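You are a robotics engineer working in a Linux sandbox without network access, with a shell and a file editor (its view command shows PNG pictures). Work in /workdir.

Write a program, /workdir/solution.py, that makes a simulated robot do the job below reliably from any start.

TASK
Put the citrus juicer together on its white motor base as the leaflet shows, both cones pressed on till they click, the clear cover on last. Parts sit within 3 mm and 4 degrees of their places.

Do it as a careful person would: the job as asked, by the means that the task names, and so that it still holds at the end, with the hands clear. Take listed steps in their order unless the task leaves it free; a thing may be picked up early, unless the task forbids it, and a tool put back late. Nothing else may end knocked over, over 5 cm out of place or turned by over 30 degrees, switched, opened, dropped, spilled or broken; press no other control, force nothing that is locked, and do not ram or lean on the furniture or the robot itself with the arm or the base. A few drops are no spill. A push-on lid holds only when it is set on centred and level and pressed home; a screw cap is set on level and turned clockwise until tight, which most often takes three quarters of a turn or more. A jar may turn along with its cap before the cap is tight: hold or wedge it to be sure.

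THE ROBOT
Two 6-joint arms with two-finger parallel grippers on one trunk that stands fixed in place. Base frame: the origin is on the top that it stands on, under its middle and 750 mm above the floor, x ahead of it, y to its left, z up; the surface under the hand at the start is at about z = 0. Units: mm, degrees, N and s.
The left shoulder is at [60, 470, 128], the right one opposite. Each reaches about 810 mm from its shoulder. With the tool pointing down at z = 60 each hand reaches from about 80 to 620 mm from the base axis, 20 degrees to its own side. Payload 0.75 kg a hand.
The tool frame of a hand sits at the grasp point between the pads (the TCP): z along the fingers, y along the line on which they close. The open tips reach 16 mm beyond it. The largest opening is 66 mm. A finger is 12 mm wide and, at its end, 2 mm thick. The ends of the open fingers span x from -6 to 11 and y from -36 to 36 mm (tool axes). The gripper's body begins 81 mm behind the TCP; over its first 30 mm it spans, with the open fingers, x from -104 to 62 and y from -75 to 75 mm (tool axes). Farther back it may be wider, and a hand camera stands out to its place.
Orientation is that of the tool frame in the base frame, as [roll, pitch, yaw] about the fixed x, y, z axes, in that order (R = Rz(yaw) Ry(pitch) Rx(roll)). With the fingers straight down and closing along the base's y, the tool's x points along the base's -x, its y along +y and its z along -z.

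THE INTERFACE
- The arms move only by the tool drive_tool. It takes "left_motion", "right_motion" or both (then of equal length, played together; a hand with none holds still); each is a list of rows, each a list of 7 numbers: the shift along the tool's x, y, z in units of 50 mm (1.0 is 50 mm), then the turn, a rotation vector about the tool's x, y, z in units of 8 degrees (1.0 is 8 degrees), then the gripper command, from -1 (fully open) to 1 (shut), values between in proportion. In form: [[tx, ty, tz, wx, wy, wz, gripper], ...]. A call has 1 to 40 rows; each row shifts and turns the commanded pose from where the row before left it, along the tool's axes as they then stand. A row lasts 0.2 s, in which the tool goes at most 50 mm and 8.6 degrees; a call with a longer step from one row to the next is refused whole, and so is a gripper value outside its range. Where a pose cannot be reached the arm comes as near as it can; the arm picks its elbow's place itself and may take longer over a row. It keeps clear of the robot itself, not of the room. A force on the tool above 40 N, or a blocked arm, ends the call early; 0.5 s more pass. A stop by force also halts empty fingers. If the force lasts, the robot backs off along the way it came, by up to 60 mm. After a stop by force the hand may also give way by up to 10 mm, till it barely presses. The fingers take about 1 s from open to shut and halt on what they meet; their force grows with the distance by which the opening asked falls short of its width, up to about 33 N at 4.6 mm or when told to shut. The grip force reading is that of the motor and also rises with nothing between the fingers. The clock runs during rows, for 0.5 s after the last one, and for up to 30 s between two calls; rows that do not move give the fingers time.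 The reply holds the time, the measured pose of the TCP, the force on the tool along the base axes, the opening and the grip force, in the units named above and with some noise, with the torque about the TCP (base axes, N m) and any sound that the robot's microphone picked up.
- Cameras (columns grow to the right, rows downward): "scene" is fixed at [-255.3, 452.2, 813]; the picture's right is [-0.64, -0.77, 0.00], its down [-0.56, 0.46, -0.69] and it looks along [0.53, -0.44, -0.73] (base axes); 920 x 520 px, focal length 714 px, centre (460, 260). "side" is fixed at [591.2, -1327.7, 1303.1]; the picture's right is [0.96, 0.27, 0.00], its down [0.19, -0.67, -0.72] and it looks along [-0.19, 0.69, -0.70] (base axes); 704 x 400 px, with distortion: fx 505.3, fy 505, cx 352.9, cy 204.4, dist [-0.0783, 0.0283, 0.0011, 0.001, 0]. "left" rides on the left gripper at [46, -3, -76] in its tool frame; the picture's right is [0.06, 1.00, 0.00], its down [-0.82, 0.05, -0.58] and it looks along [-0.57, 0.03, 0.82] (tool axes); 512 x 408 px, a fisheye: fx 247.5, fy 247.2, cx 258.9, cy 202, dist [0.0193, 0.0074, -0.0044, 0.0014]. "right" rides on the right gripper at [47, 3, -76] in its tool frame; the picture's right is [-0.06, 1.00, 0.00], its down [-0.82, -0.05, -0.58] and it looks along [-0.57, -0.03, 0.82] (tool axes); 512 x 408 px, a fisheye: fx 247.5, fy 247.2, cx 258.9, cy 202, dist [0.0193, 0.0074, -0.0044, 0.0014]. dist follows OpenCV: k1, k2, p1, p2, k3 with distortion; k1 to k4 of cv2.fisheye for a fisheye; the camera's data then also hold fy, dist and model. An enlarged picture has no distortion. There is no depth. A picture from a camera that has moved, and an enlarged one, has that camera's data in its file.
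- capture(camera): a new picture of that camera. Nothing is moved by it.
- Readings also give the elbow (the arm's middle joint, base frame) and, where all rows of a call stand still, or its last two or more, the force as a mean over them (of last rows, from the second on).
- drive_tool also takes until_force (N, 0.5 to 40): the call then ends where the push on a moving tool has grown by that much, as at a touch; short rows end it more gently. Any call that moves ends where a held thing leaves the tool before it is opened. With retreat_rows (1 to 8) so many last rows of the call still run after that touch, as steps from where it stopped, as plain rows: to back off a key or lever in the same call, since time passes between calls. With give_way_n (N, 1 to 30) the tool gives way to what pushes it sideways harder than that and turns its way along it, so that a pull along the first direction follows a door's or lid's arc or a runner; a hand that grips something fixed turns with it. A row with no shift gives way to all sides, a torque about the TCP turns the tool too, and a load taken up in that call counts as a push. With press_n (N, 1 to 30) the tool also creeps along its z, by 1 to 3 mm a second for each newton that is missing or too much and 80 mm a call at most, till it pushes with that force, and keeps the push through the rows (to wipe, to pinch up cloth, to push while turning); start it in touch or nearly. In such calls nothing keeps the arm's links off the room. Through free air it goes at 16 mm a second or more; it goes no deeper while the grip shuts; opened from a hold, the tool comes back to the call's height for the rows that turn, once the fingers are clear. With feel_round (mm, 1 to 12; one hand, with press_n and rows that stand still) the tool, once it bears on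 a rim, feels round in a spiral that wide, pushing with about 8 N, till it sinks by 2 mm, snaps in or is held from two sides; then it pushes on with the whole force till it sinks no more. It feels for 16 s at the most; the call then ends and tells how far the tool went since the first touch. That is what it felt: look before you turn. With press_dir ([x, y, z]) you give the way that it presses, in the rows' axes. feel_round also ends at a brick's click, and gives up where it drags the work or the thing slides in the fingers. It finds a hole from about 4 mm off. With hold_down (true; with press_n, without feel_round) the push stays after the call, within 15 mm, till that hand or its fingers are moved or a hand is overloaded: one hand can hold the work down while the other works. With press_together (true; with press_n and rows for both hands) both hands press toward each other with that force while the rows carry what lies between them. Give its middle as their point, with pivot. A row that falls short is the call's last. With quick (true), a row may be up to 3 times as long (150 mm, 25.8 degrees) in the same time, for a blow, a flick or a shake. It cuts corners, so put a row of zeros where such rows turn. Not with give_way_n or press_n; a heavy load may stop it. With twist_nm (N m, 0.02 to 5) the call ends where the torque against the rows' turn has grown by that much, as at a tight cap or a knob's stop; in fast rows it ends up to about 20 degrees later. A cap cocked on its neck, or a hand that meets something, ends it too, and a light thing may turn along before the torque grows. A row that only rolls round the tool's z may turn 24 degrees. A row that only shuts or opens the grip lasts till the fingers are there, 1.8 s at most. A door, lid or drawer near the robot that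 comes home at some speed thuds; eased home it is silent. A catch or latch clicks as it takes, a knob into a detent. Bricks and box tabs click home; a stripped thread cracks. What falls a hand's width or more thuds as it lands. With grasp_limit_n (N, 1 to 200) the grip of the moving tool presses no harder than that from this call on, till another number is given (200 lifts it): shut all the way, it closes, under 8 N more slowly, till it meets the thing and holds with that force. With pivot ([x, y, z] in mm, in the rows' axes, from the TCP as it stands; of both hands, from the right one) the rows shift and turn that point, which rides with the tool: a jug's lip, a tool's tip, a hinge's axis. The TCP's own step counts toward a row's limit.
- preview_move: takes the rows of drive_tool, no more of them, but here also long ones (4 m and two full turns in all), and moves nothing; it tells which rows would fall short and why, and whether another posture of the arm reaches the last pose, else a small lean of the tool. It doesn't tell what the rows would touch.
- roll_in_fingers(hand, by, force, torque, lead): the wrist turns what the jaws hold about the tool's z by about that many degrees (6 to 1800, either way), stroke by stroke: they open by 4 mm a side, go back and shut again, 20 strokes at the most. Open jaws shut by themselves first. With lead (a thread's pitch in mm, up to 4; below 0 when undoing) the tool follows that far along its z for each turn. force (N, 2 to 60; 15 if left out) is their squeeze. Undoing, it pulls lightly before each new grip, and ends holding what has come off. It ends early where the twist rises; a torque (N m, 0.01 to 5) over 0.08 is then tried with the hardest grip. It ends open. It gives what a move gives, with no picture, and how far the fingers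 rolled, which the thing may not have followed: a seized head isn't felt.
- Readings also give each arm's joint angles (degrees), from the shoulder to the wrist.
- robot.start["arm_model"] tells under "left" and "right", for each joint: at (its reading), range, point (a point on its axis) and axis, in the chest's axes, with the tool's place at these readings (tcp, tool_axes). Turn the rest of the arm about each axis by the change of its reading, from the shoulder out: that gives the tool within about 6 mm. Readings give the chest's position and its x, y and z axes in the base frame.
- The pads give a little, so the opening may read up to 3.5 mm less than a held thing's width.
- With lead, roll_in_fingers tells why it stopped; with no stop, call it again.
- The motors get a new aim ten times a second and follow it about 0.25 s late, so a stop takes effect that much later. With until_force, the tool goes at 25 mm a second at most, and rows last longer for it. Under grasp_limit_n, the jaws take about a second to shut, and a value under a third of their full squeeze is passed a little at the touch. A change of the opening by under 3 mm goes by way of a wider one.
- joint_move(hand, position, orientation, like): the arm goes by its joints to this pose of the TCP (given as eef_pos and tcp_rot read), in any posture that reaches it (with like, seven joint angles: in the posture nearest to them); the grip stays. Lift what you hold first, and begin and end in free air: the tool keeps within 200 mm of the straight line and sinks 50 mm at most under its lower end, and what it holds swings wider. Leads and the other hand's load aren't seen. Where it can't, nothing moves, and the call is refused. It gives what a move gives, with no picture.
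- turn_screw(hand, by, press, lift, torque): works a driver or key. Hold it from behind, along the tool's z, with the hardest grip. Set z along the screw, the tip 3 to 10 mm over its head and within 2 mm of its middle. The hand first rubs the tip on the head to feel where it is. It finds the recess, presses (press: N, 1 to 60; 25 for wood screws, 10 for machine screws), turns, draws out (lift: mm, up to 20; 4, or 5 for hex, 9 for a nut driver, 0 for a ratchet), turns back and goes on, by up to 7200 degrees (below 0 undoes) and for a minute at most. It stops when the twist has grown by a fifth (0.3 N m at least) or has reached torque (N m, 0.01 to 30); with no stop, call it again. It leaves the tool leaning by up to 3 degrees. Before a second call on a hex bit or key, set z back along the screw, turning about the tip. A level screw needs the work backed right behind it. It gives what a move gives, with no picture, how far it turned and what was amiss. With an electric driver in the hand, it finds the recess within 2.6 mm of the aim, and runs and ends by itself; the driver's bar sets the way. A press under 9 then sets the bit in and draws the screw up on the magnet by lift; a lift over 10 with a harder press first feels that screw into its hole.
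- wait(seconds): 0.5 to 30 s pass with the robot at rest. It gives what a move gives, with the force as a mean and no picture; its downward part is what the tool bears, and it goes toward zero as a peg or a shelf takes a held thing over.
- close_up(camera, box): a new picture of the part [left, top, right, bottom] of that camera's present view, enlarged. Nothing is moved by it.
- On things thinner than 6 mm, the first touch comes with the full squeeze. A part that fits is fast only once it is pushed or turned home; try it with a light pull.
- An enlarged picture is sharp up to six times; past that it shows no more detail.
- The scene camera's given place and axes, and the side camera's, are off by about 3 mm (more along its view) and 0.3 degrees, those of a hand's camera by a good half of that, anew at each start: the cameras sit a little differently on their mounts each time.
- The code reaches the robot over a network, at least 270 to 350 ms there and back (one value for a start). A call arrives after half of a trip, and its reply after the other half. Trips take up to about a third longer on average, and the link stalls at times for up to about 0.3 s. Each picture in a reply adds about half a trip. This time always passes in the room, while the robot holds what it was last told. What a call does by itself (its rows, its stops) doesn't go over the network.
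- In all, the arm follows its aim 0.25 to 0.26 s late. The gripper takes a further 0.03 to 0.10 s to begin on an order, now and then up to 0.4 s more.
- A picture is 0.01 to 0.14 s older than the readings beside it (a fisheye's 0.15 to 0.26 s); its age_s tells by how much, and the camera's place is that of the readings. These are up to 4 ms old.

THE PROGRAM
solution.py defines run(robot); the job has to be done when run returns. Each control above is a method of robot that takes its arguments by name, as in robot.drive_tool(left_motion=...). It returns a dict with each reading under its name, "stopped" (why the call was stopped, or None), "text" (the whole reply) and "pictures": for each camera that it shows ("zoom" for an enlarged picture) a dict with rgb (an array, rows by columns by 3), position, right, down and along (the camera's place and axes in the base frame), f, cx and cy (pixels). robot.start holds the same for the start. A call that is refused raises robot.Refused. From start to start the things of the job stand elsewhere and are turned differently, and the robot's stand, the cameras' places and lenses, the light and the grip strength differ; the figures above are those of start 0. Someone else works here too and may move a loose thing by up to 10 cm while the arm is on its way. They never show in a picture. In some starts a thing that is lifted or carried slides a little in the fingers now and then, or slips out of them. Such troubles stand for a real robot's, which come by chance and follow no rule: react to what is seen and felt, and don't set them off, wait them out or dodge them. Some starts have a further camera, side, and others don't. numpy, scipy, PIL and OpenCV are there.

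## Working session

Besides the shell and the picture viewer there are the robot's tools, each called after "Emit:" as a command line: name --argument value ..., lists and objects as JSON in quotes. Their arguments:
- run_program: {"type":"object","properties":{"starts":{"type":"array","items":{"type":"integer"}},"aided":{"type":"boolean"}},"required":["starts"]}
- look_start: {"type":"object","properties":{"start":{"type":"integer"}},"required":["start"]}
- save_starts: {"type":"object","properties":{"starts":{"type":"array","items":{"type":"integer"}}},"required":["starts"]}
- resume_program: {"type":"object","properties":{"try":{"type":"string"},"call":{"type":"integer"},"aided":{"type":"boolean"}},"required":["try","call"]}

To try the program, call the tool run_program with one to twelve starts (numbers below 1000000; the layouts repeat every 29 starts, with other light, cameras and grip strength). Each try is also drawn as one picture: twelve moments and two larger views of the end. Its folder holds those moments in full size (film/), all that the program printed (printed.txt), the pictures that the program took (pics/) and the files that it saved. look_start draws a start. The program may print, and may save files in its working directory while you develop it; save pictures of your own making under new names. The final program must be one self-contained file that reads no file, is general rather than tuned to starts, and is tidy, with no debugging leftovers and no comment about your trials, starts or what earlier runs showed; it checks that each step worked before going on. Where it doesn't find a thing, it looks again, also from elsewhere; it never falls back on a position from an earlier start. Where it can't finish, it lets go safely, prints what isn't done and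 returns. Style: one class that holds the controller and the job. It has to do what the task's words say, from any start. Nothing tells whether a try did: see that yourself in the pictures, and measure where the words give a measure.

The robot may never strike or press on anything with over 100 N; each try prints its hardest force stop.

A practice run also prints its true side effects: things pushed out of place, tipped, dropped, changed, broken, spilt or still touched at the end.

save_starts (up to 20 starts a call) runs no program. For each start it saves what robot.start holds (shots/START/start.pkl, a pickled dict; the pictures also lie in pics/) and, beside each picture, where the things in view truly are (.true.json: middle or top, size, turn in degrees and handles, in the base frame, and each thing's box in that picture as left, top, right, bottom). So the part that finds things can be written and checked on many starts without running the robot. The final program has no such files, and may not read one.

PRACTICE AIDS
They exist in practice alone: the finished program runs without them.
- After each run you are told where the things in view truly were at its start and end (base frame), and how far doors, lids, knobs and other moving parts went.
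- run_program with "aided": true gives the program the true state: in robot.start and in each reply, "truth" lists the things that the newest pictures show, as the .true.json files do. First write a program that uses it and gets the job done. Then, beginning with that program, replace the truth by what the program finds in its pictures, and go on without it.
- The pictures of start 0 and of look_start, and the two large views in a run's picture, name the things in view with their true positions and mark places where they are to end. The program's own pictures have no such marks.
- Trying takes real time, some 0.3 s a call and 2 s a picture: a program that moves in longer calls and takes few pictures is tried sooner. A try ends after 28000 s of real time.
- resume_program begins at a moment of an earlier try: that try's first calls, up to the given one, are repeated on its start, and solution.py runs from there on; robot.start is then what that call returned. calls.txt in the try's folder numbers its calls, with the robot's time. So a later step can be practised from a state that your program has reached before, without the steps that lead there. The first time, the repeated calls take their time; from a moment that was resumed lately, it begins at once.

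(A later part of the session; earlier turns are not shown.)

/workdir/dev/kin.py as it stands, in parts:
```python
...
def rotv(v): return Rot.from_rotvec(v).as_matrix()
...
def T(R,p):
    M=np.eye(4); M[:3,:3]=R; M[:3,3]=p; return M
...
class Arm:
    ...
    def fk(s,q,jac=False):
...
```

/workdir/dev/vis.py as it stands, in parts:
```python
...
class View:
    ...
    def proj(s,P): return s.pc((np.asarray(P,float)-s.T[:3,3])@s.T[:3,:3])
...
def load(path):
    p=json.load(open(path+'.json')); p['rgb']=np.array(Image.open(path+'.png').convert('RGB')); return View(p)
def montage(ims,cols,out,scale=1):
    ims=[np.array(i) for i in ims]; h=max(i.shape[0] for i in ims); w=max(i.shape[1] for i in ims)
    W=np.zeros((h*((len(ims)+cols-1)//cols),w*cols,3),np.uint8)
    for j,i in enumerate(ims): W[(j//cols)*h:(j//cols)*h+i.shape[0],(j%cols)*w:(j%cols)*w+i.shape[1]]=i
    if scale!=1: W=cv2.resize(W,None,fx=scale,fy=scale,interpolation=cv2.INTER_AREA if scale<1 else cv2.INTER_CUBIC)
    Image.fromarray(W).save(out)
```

View /workdir/pics/a.png

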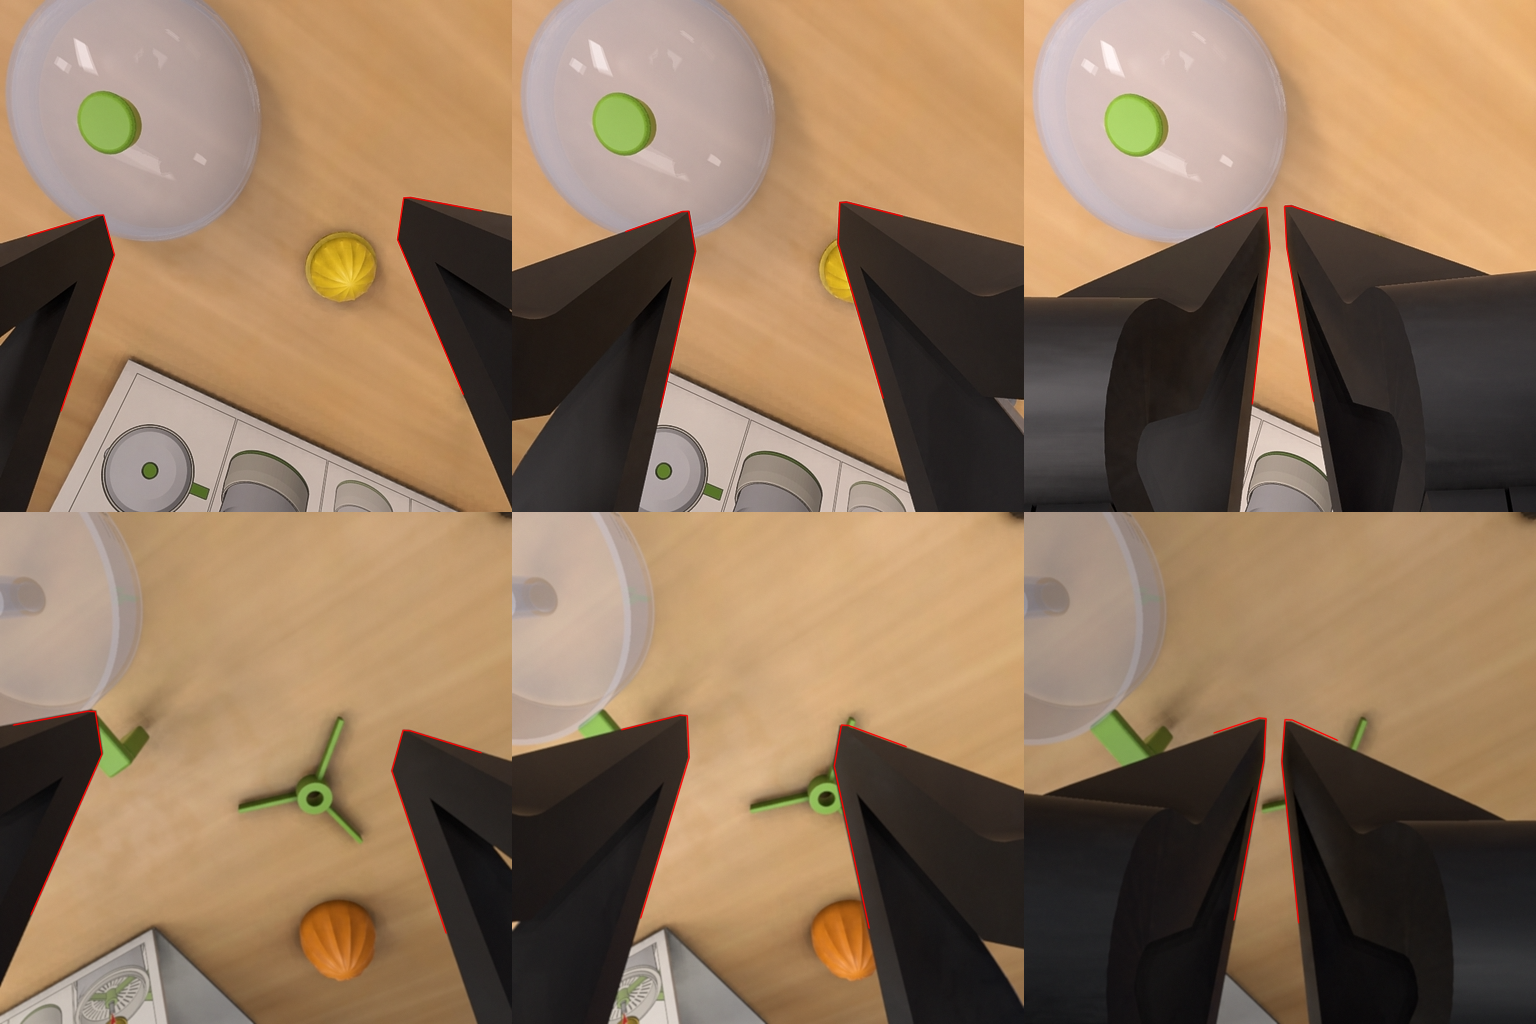

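```bash
cd /workdir
python - <<'EOF'
import sys,pickle; sys.path.insert(0,'dev')
from kin import *
np.set_printoptions(precision=3,suppress=True,linewidth=200)
for n in (0,7):
  st=pickle.load(open(f'shots/{n}/start.pkl','rb'))
  for h in('left','right'):
    a=Arm(st,h); M,J,P,A=a.fk(np.zeros(6),True); print(n,h); print(np.c_[P,A,np.degrees(a.rng),np.degrees(a.at)]); print(M)
print(st.keys()); print(st['arm_model']['left'])
EOF
```

```text
0 left
[[  60.     470.      79.9      0.       0.      -1.    -175.     175.      50.01 ]
 [  60.     470.     127.9     -0.       1.       0.    -104.      70.       6.08 ]
 [ 119.557  470.025  427.896   -0.       1.      -0.       2.     178.      81.73 ]
 [ 119.498  469.995  627.859   -0.       0.      -1.    -175.     175.      -0.01 ]
 [ 119.523  470.024  727.942   -0.       1.       0.    -105.     126.      92.98 ]
 [ 119.5    470.02   832.651   -0.      -0.      -1.    -175.     175.      49.92 ]]
[[  1.      0.001  -0.001 119.474]
 [ -0.001   1.      0.    470.004]
 [  0.001  -0.      1.    927.66 ]
 [  0.      0.      0.      1.   ]]
0 right
[[  60.    -470.      79.9      0.       0.       1.    -175.     175.      52.61 ]
 [  60.    -470.     127.9     -0.       1.       0.    -104.      70.      20.67 ]
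 [ 119.515 -469.975  427.92    -0.       1.      -0.       2.     178.      61.09 ]
 [ 119.472 -470.022  627.879   -0.      -0.       1.    -175.     175.       0.   ]
 [ 119.413 -469.985  727.945   -0.       1.       0.    -105.     126.      98.9  ]
 [ 119.425 -470.044  832.752   -0.      -0.       1.    -175.     175.      52.49 ]]
[[   1.      -0.001   -0.001  119.36 ]
 [   0.001    1.      -0.    -469.991]
 [   0.001    0.       1.     927.757]
 [   0.       0.       0.       1.   ]]
7 left
[[  59.8    469.9     79.8      0.       0.      -1.    -175.     175.      50.97 ]
 [  59.8    469.9    127.8      0.       1.       0.    -104.      70.      12.18 ]
 [ 119.347  469.881  427.817    0.       1.       0.       2.     178.      73.37 ]
 [ 119.367  469.906  627.841   -0.       0.      -1.    -175.     175.      -0.07 ]
 [ 119.324  469.951  727.818   -0.       1.      -0.    -105.     126.      95.03 ]
 [ 119.34   469.919  832.624   -0.      -0.      -1.    -175.     175.      50.97 ]]
[[  1.      0.001  -0.001 119.231]
 [ -0.001   1.      0.    469.895]
 [  0.001  -0.      1.    927.628]
 [  0.      0.      0.      1.   ]]
7 right
[[  59.8   -470.1     79.8      0.       0.       1.    -175.     175.      53.53 ]
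 [  59.8   -470.1    127.8     -0.       1.       0.    -104.      70.      26.1  ]
 [ 119.305 -470.097  427.767   -0.       1.       0.       2.     178.      52.49 ]
 [ 119.287 -470.129  627.85     0.       0.       1.    -175.     175.      -0.03 ]
 [ 119.258 -470.095  727.793   -0.       1.       0.    -105.     126.     102.15 ]
 [ 119.206 -470.138  832.501    0.      -0.       1.    -175.     175.      53.32 ]]
[[   1.      -0.001   -0.001  119.215]
 [   0.001    1.      -0.    -470.124]
 [   0.001    0.       1.     927.509]
 [   0.       0.       0.       1.   ]]
dict_keys(['stopped', 'text', 'clock', 'left_eef_pos', 'left_tcp_rot', 'left_contact_force', 'left_wrist_torque', 'left_opening', 'left_gripper_force', 'left_joint angles', 'left_elbow', 'right_eef_pos', 'right_tcp_rot', 'right_contact_force', 'right_wrist_torque', 'right_opening', 'right_gripper_force', 'right_joint angles', 'right_elbow', 'chest position', 'chest axes', 'pictures', 'arm_model'])
{'at': [50.97, 12.18, 0.0, 73.37, -0.07, 95.03, 50.97], 'range': [[-175.0, 175.0], [-104.0, 70.0], [0.0, 0.0], [2.0, 178.0], [-175.0, 175.0], [-105.0, 126.0], [-175.0, 175.0]], 'point': [[60.0, 470.0, -48.0], [60.0, 470.0, 0.0], [60.0, 470.0, 0.0], [136.5, 375.6, 280.7], [262.1, 220.7, 296.2], [324.9, 143.3, 304.0], [324.3, 144.2, 199.2]], 'axis': [[0.0, 0.0, -1.0], [0.7768, 0.6297, 0.0], [0.0, 0.0, 0.0], [0.7768, 0.6297, 0.0], [-0.6278, 0.7745, -0.0775], [0.7767, 0.6298, 0.0013], [0.0054, -0.0087, 0.9999]], 'slides': [False, False, False, False, False, False, False], 'tcp': [323.9, 145.0, 104.2], 'tool_axes': [[-1.0, -0.001, 0.0046], [-0.001, 1.0, 0.0087], [-0.0046, 0.0087, -1.0]]}
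```

```bash
cd /workdir; python - <<'EOF'
import sys,json; sys.path.insert(0,'dev')
from vis import *
ims=[]
for n,c in ((27,'scene'),(0,'side'),(3,'scene'),(9,'scene')):
    try: v=load(f'shots/{n}/pics/000_{c}')
    except Exception as e: print(e); continue
    t=[t for t in json.load(open(f'shots/{n}/pics/000_{c}.true.json'))['things'] if t['name']=='leaflet'][0]; print(t)
    W=T(rotv([0,0,np.radians(t['yaw'])]),[*t['centre'][:2],0]); im=v.rgb.copy()
    P=np.array([[-210,-96,3],[210,-96,3],[210,45,265],[-210,45,265]])@W[:3,:3].T+W[:3,3]
    cv2.polylines(im,[v.proj(P).astype(np.int32)],True,(255,0,0))
    P=np.array([[-210,-96,0],[210,-96,0],[210,96,0],[-210,96,0]])@W[:3,:3].T+W[:3,3]
    cv2.polylines(im,[v.proj(P).astype(np.int32)],True,(0,255,0)); ims.append(im)
montage(ims,2,'pics/a.png',.85)
EOF
```

```text
Traceback (most recent call last):
  File "<stdin>", line 7, in <module>
IndexError: list index out of range
```

View /workdir/pics/a.png

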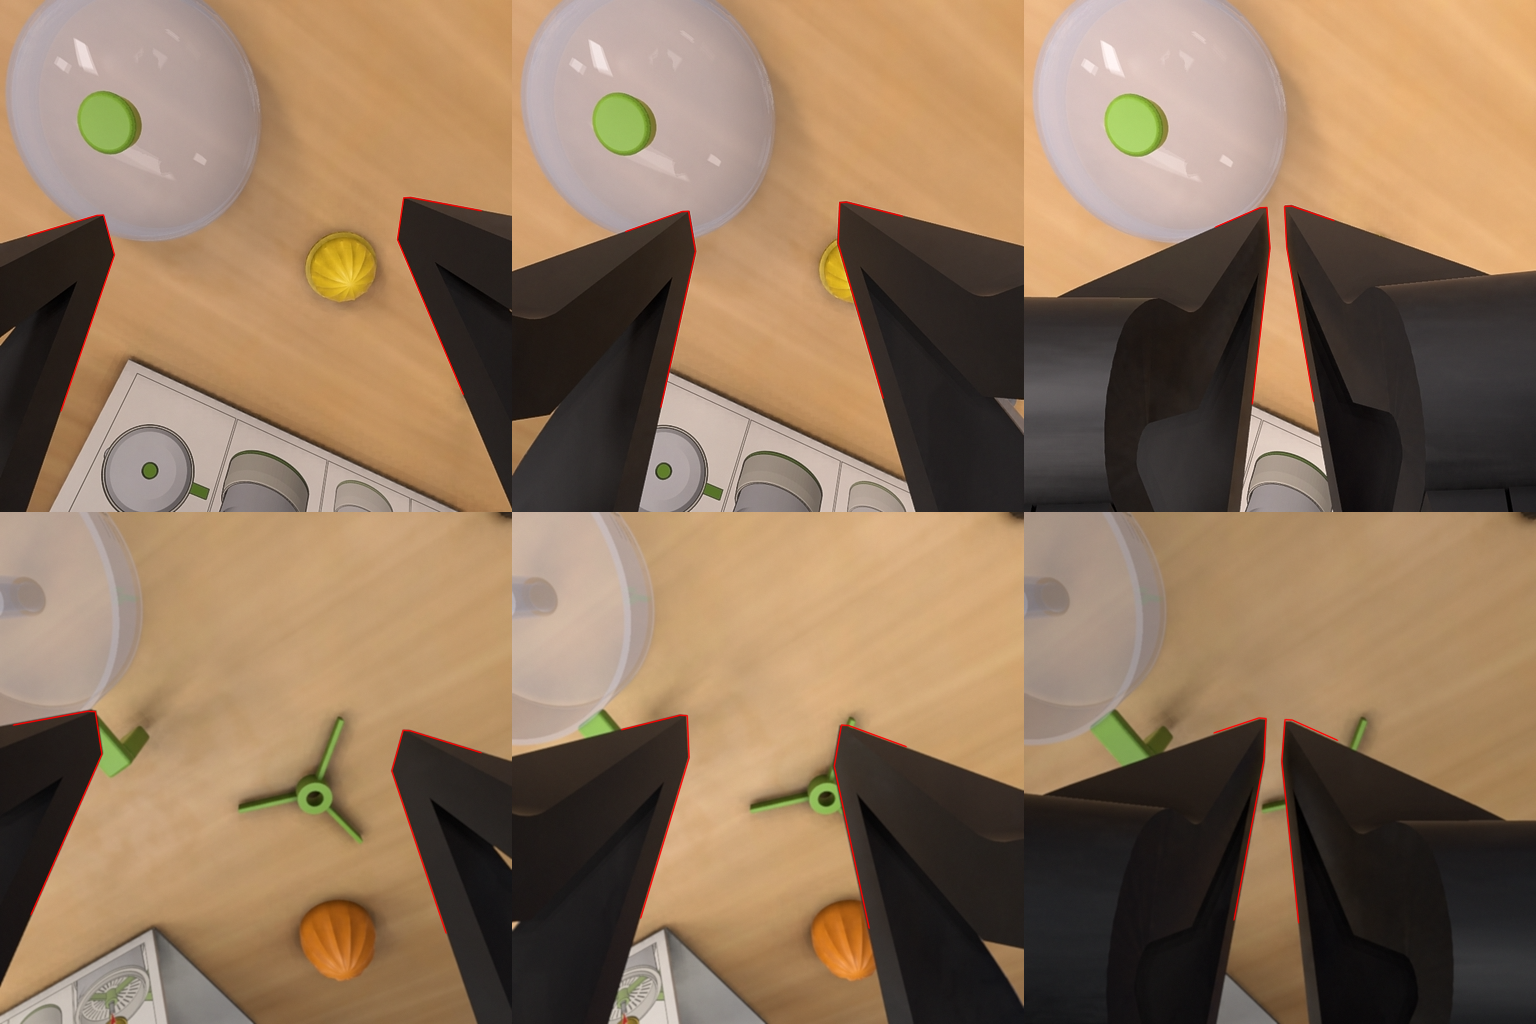

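```bash
cd /workdir; cat > dev/truth.py <<'EOF'
import json,glob
def truth(n):
    out={}
    for f in sorted(glob.glob(f'/workdir/shots/{n}/pics/*.true.json')):
        for t in json.load(open(f))['things']: out[t['name']]=t
    return out
EOF
python - <<'EOF'
import sys,json; sys.path.insert(0,'dev')
from vis import *
from truth import truth
ims=[]
for n,c in ((27,'scene'),(0,'side'),(3,'scene'),(9,'scene')):
    try: v=load(f'shots/{n}/pics/000_{c}')
    except Exception as e: print(e); continue
    t=truth(n)['leaflet']; print(t)
    W=T(rotv([0,0,np.radians(t['yaw'])]),[*t['centre'][:2],0]); im=v.rgb.copy()
    P=np.array([[-210,-96,3],[210,-96,3],[210,45,265],[-210,45,265]])@W[:3,:3].T+W[:3,3]
    cv2.polylines(im,[v.proj(P).astype(np.int32)],True,(255,0,0))
    P=np.array([[-210,-96,0],[210,-96,0],[210,96,0],[-210,96,0]])@W[:3,:3].T+W[:3,3]
    cv2.polylines(im,[v.proj(P).astype(np.int32)],True,(0,255,0)); ims.append(im)
montage(ims,2,'pics/b.png',.8)
print([n for n in range(29) if 'leaflet' not in truth(n)])
EOF
```

```text
Traceback (most recent call last):
  File "<stdin>", line 8, in <module>
KeyError: 'leaflet'
```

View /workdir/pics/b.png

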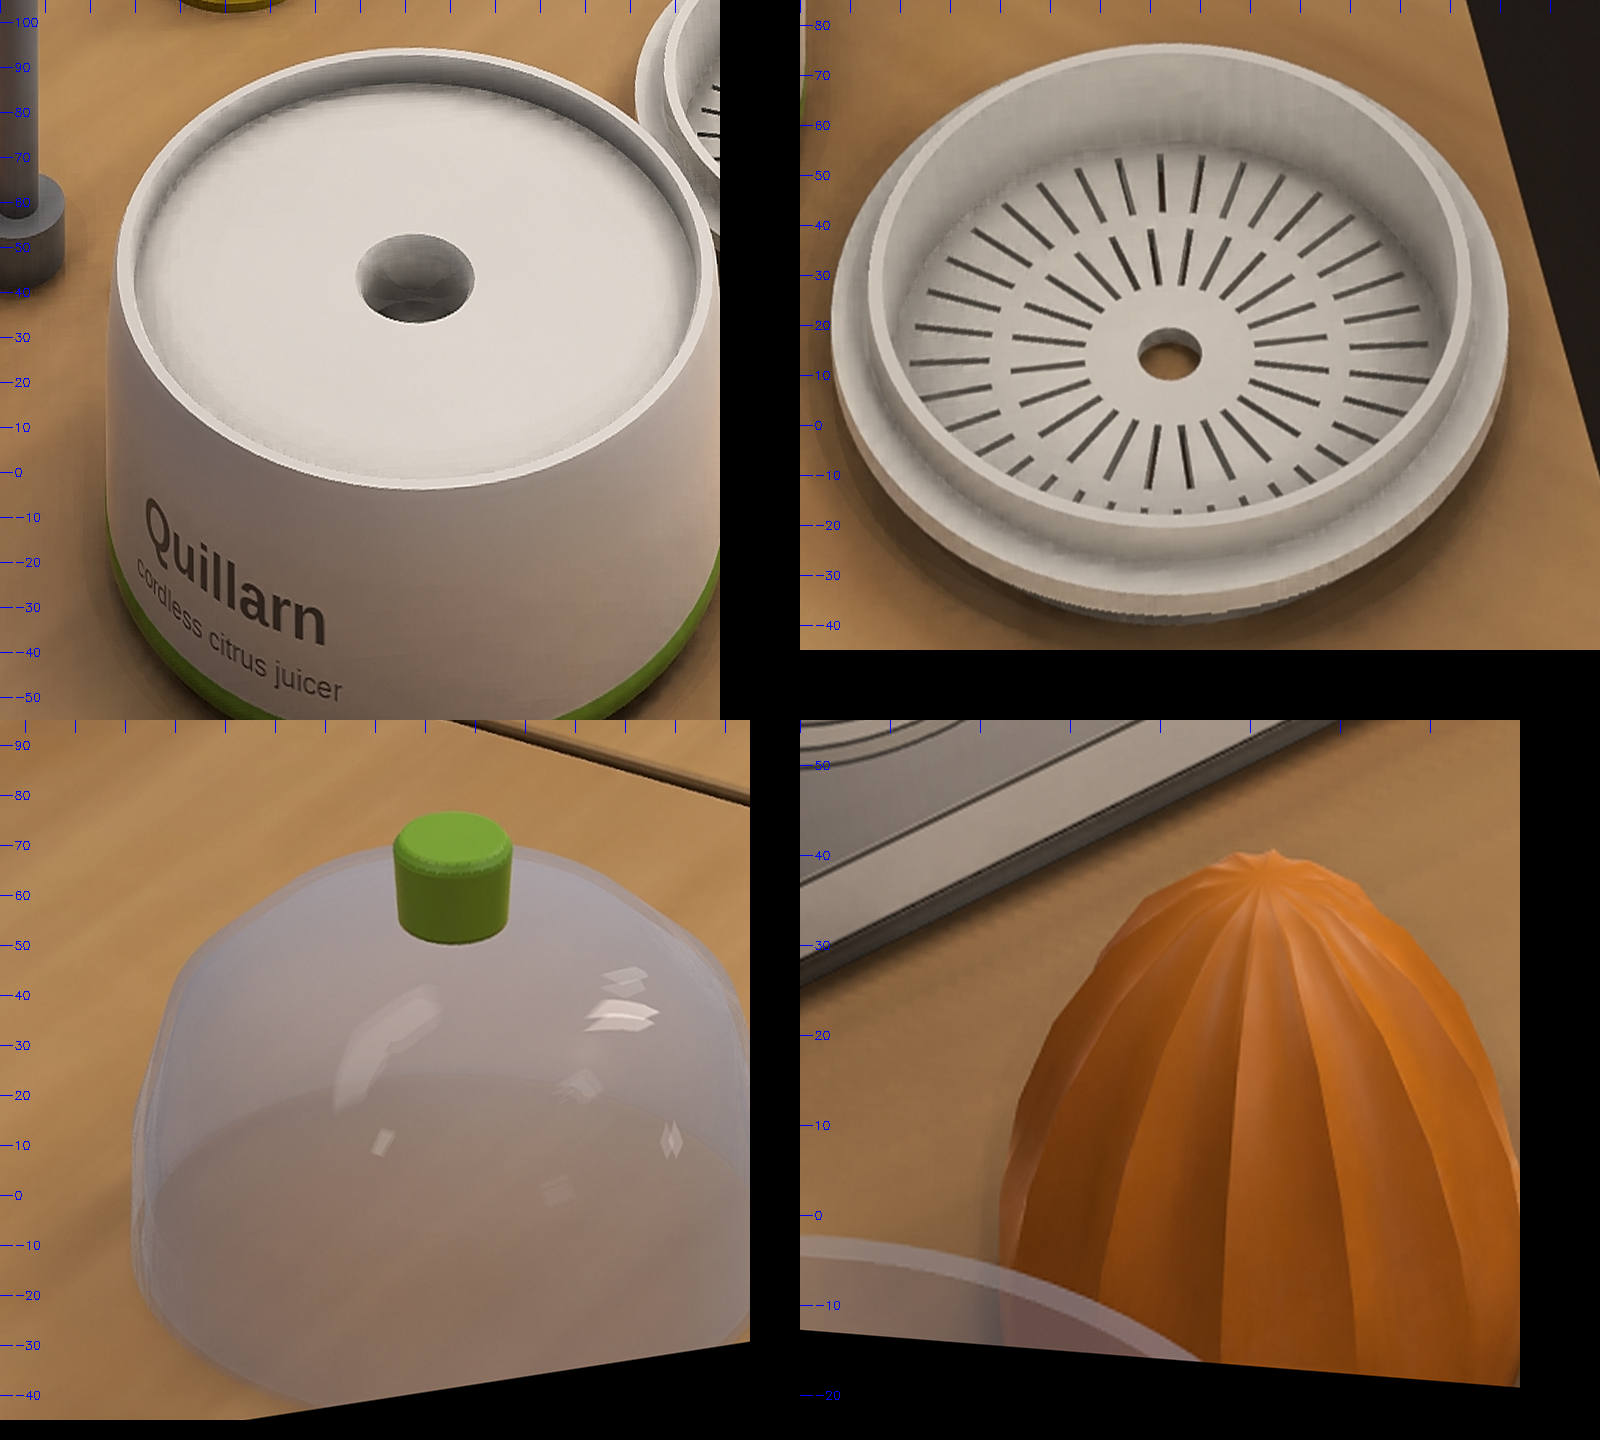

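```bash
cd /workdir; rm pics/a.png pics/b.png; python - <<'EOF'
import sys,json; sys.path.insert(0,'dev')
from vis import *
from truth import truth
ims=[]
print([n for n in range(29) if 'leaflet' not in truth(n)])
for n,c in ((0,'side'),(3,'scene'),(9,'scene'),(5,'scene'),(7,'scene'),(12,'scene')):
    try: v=load(f'shots/{n}/pics/000_{c}'); t=truth(n)['leaflet']
    except Exception as e: print(e); continue
    W=T(rotv([0,0,np.radians(t['yaw'])]),[*t['centre'][:2],0]); im=v.rgb.copy()
    P=np.array([[-210,-96,3],[210,-96,3],[210,45,265],[-210,45,265]])@W[:3,:3].T+W[:3,3]
    cv2.polylines(im,[v.proj(P).astype(np.int32)],True,(255,0,0))
    P=np.array([[-210,-96,0],[210,-96,0],[210,96,0],[-210,96,0]])@W[:3,:3].T+W[:3,3]
    cv2.polylines(im,[v.proj(P).astype(np.int32)],True,(0,255,0)); ims.append(im)
montage(ims[:4],2,'pics/b.png',.75)
EOF
```

```text
[25, 27]
```

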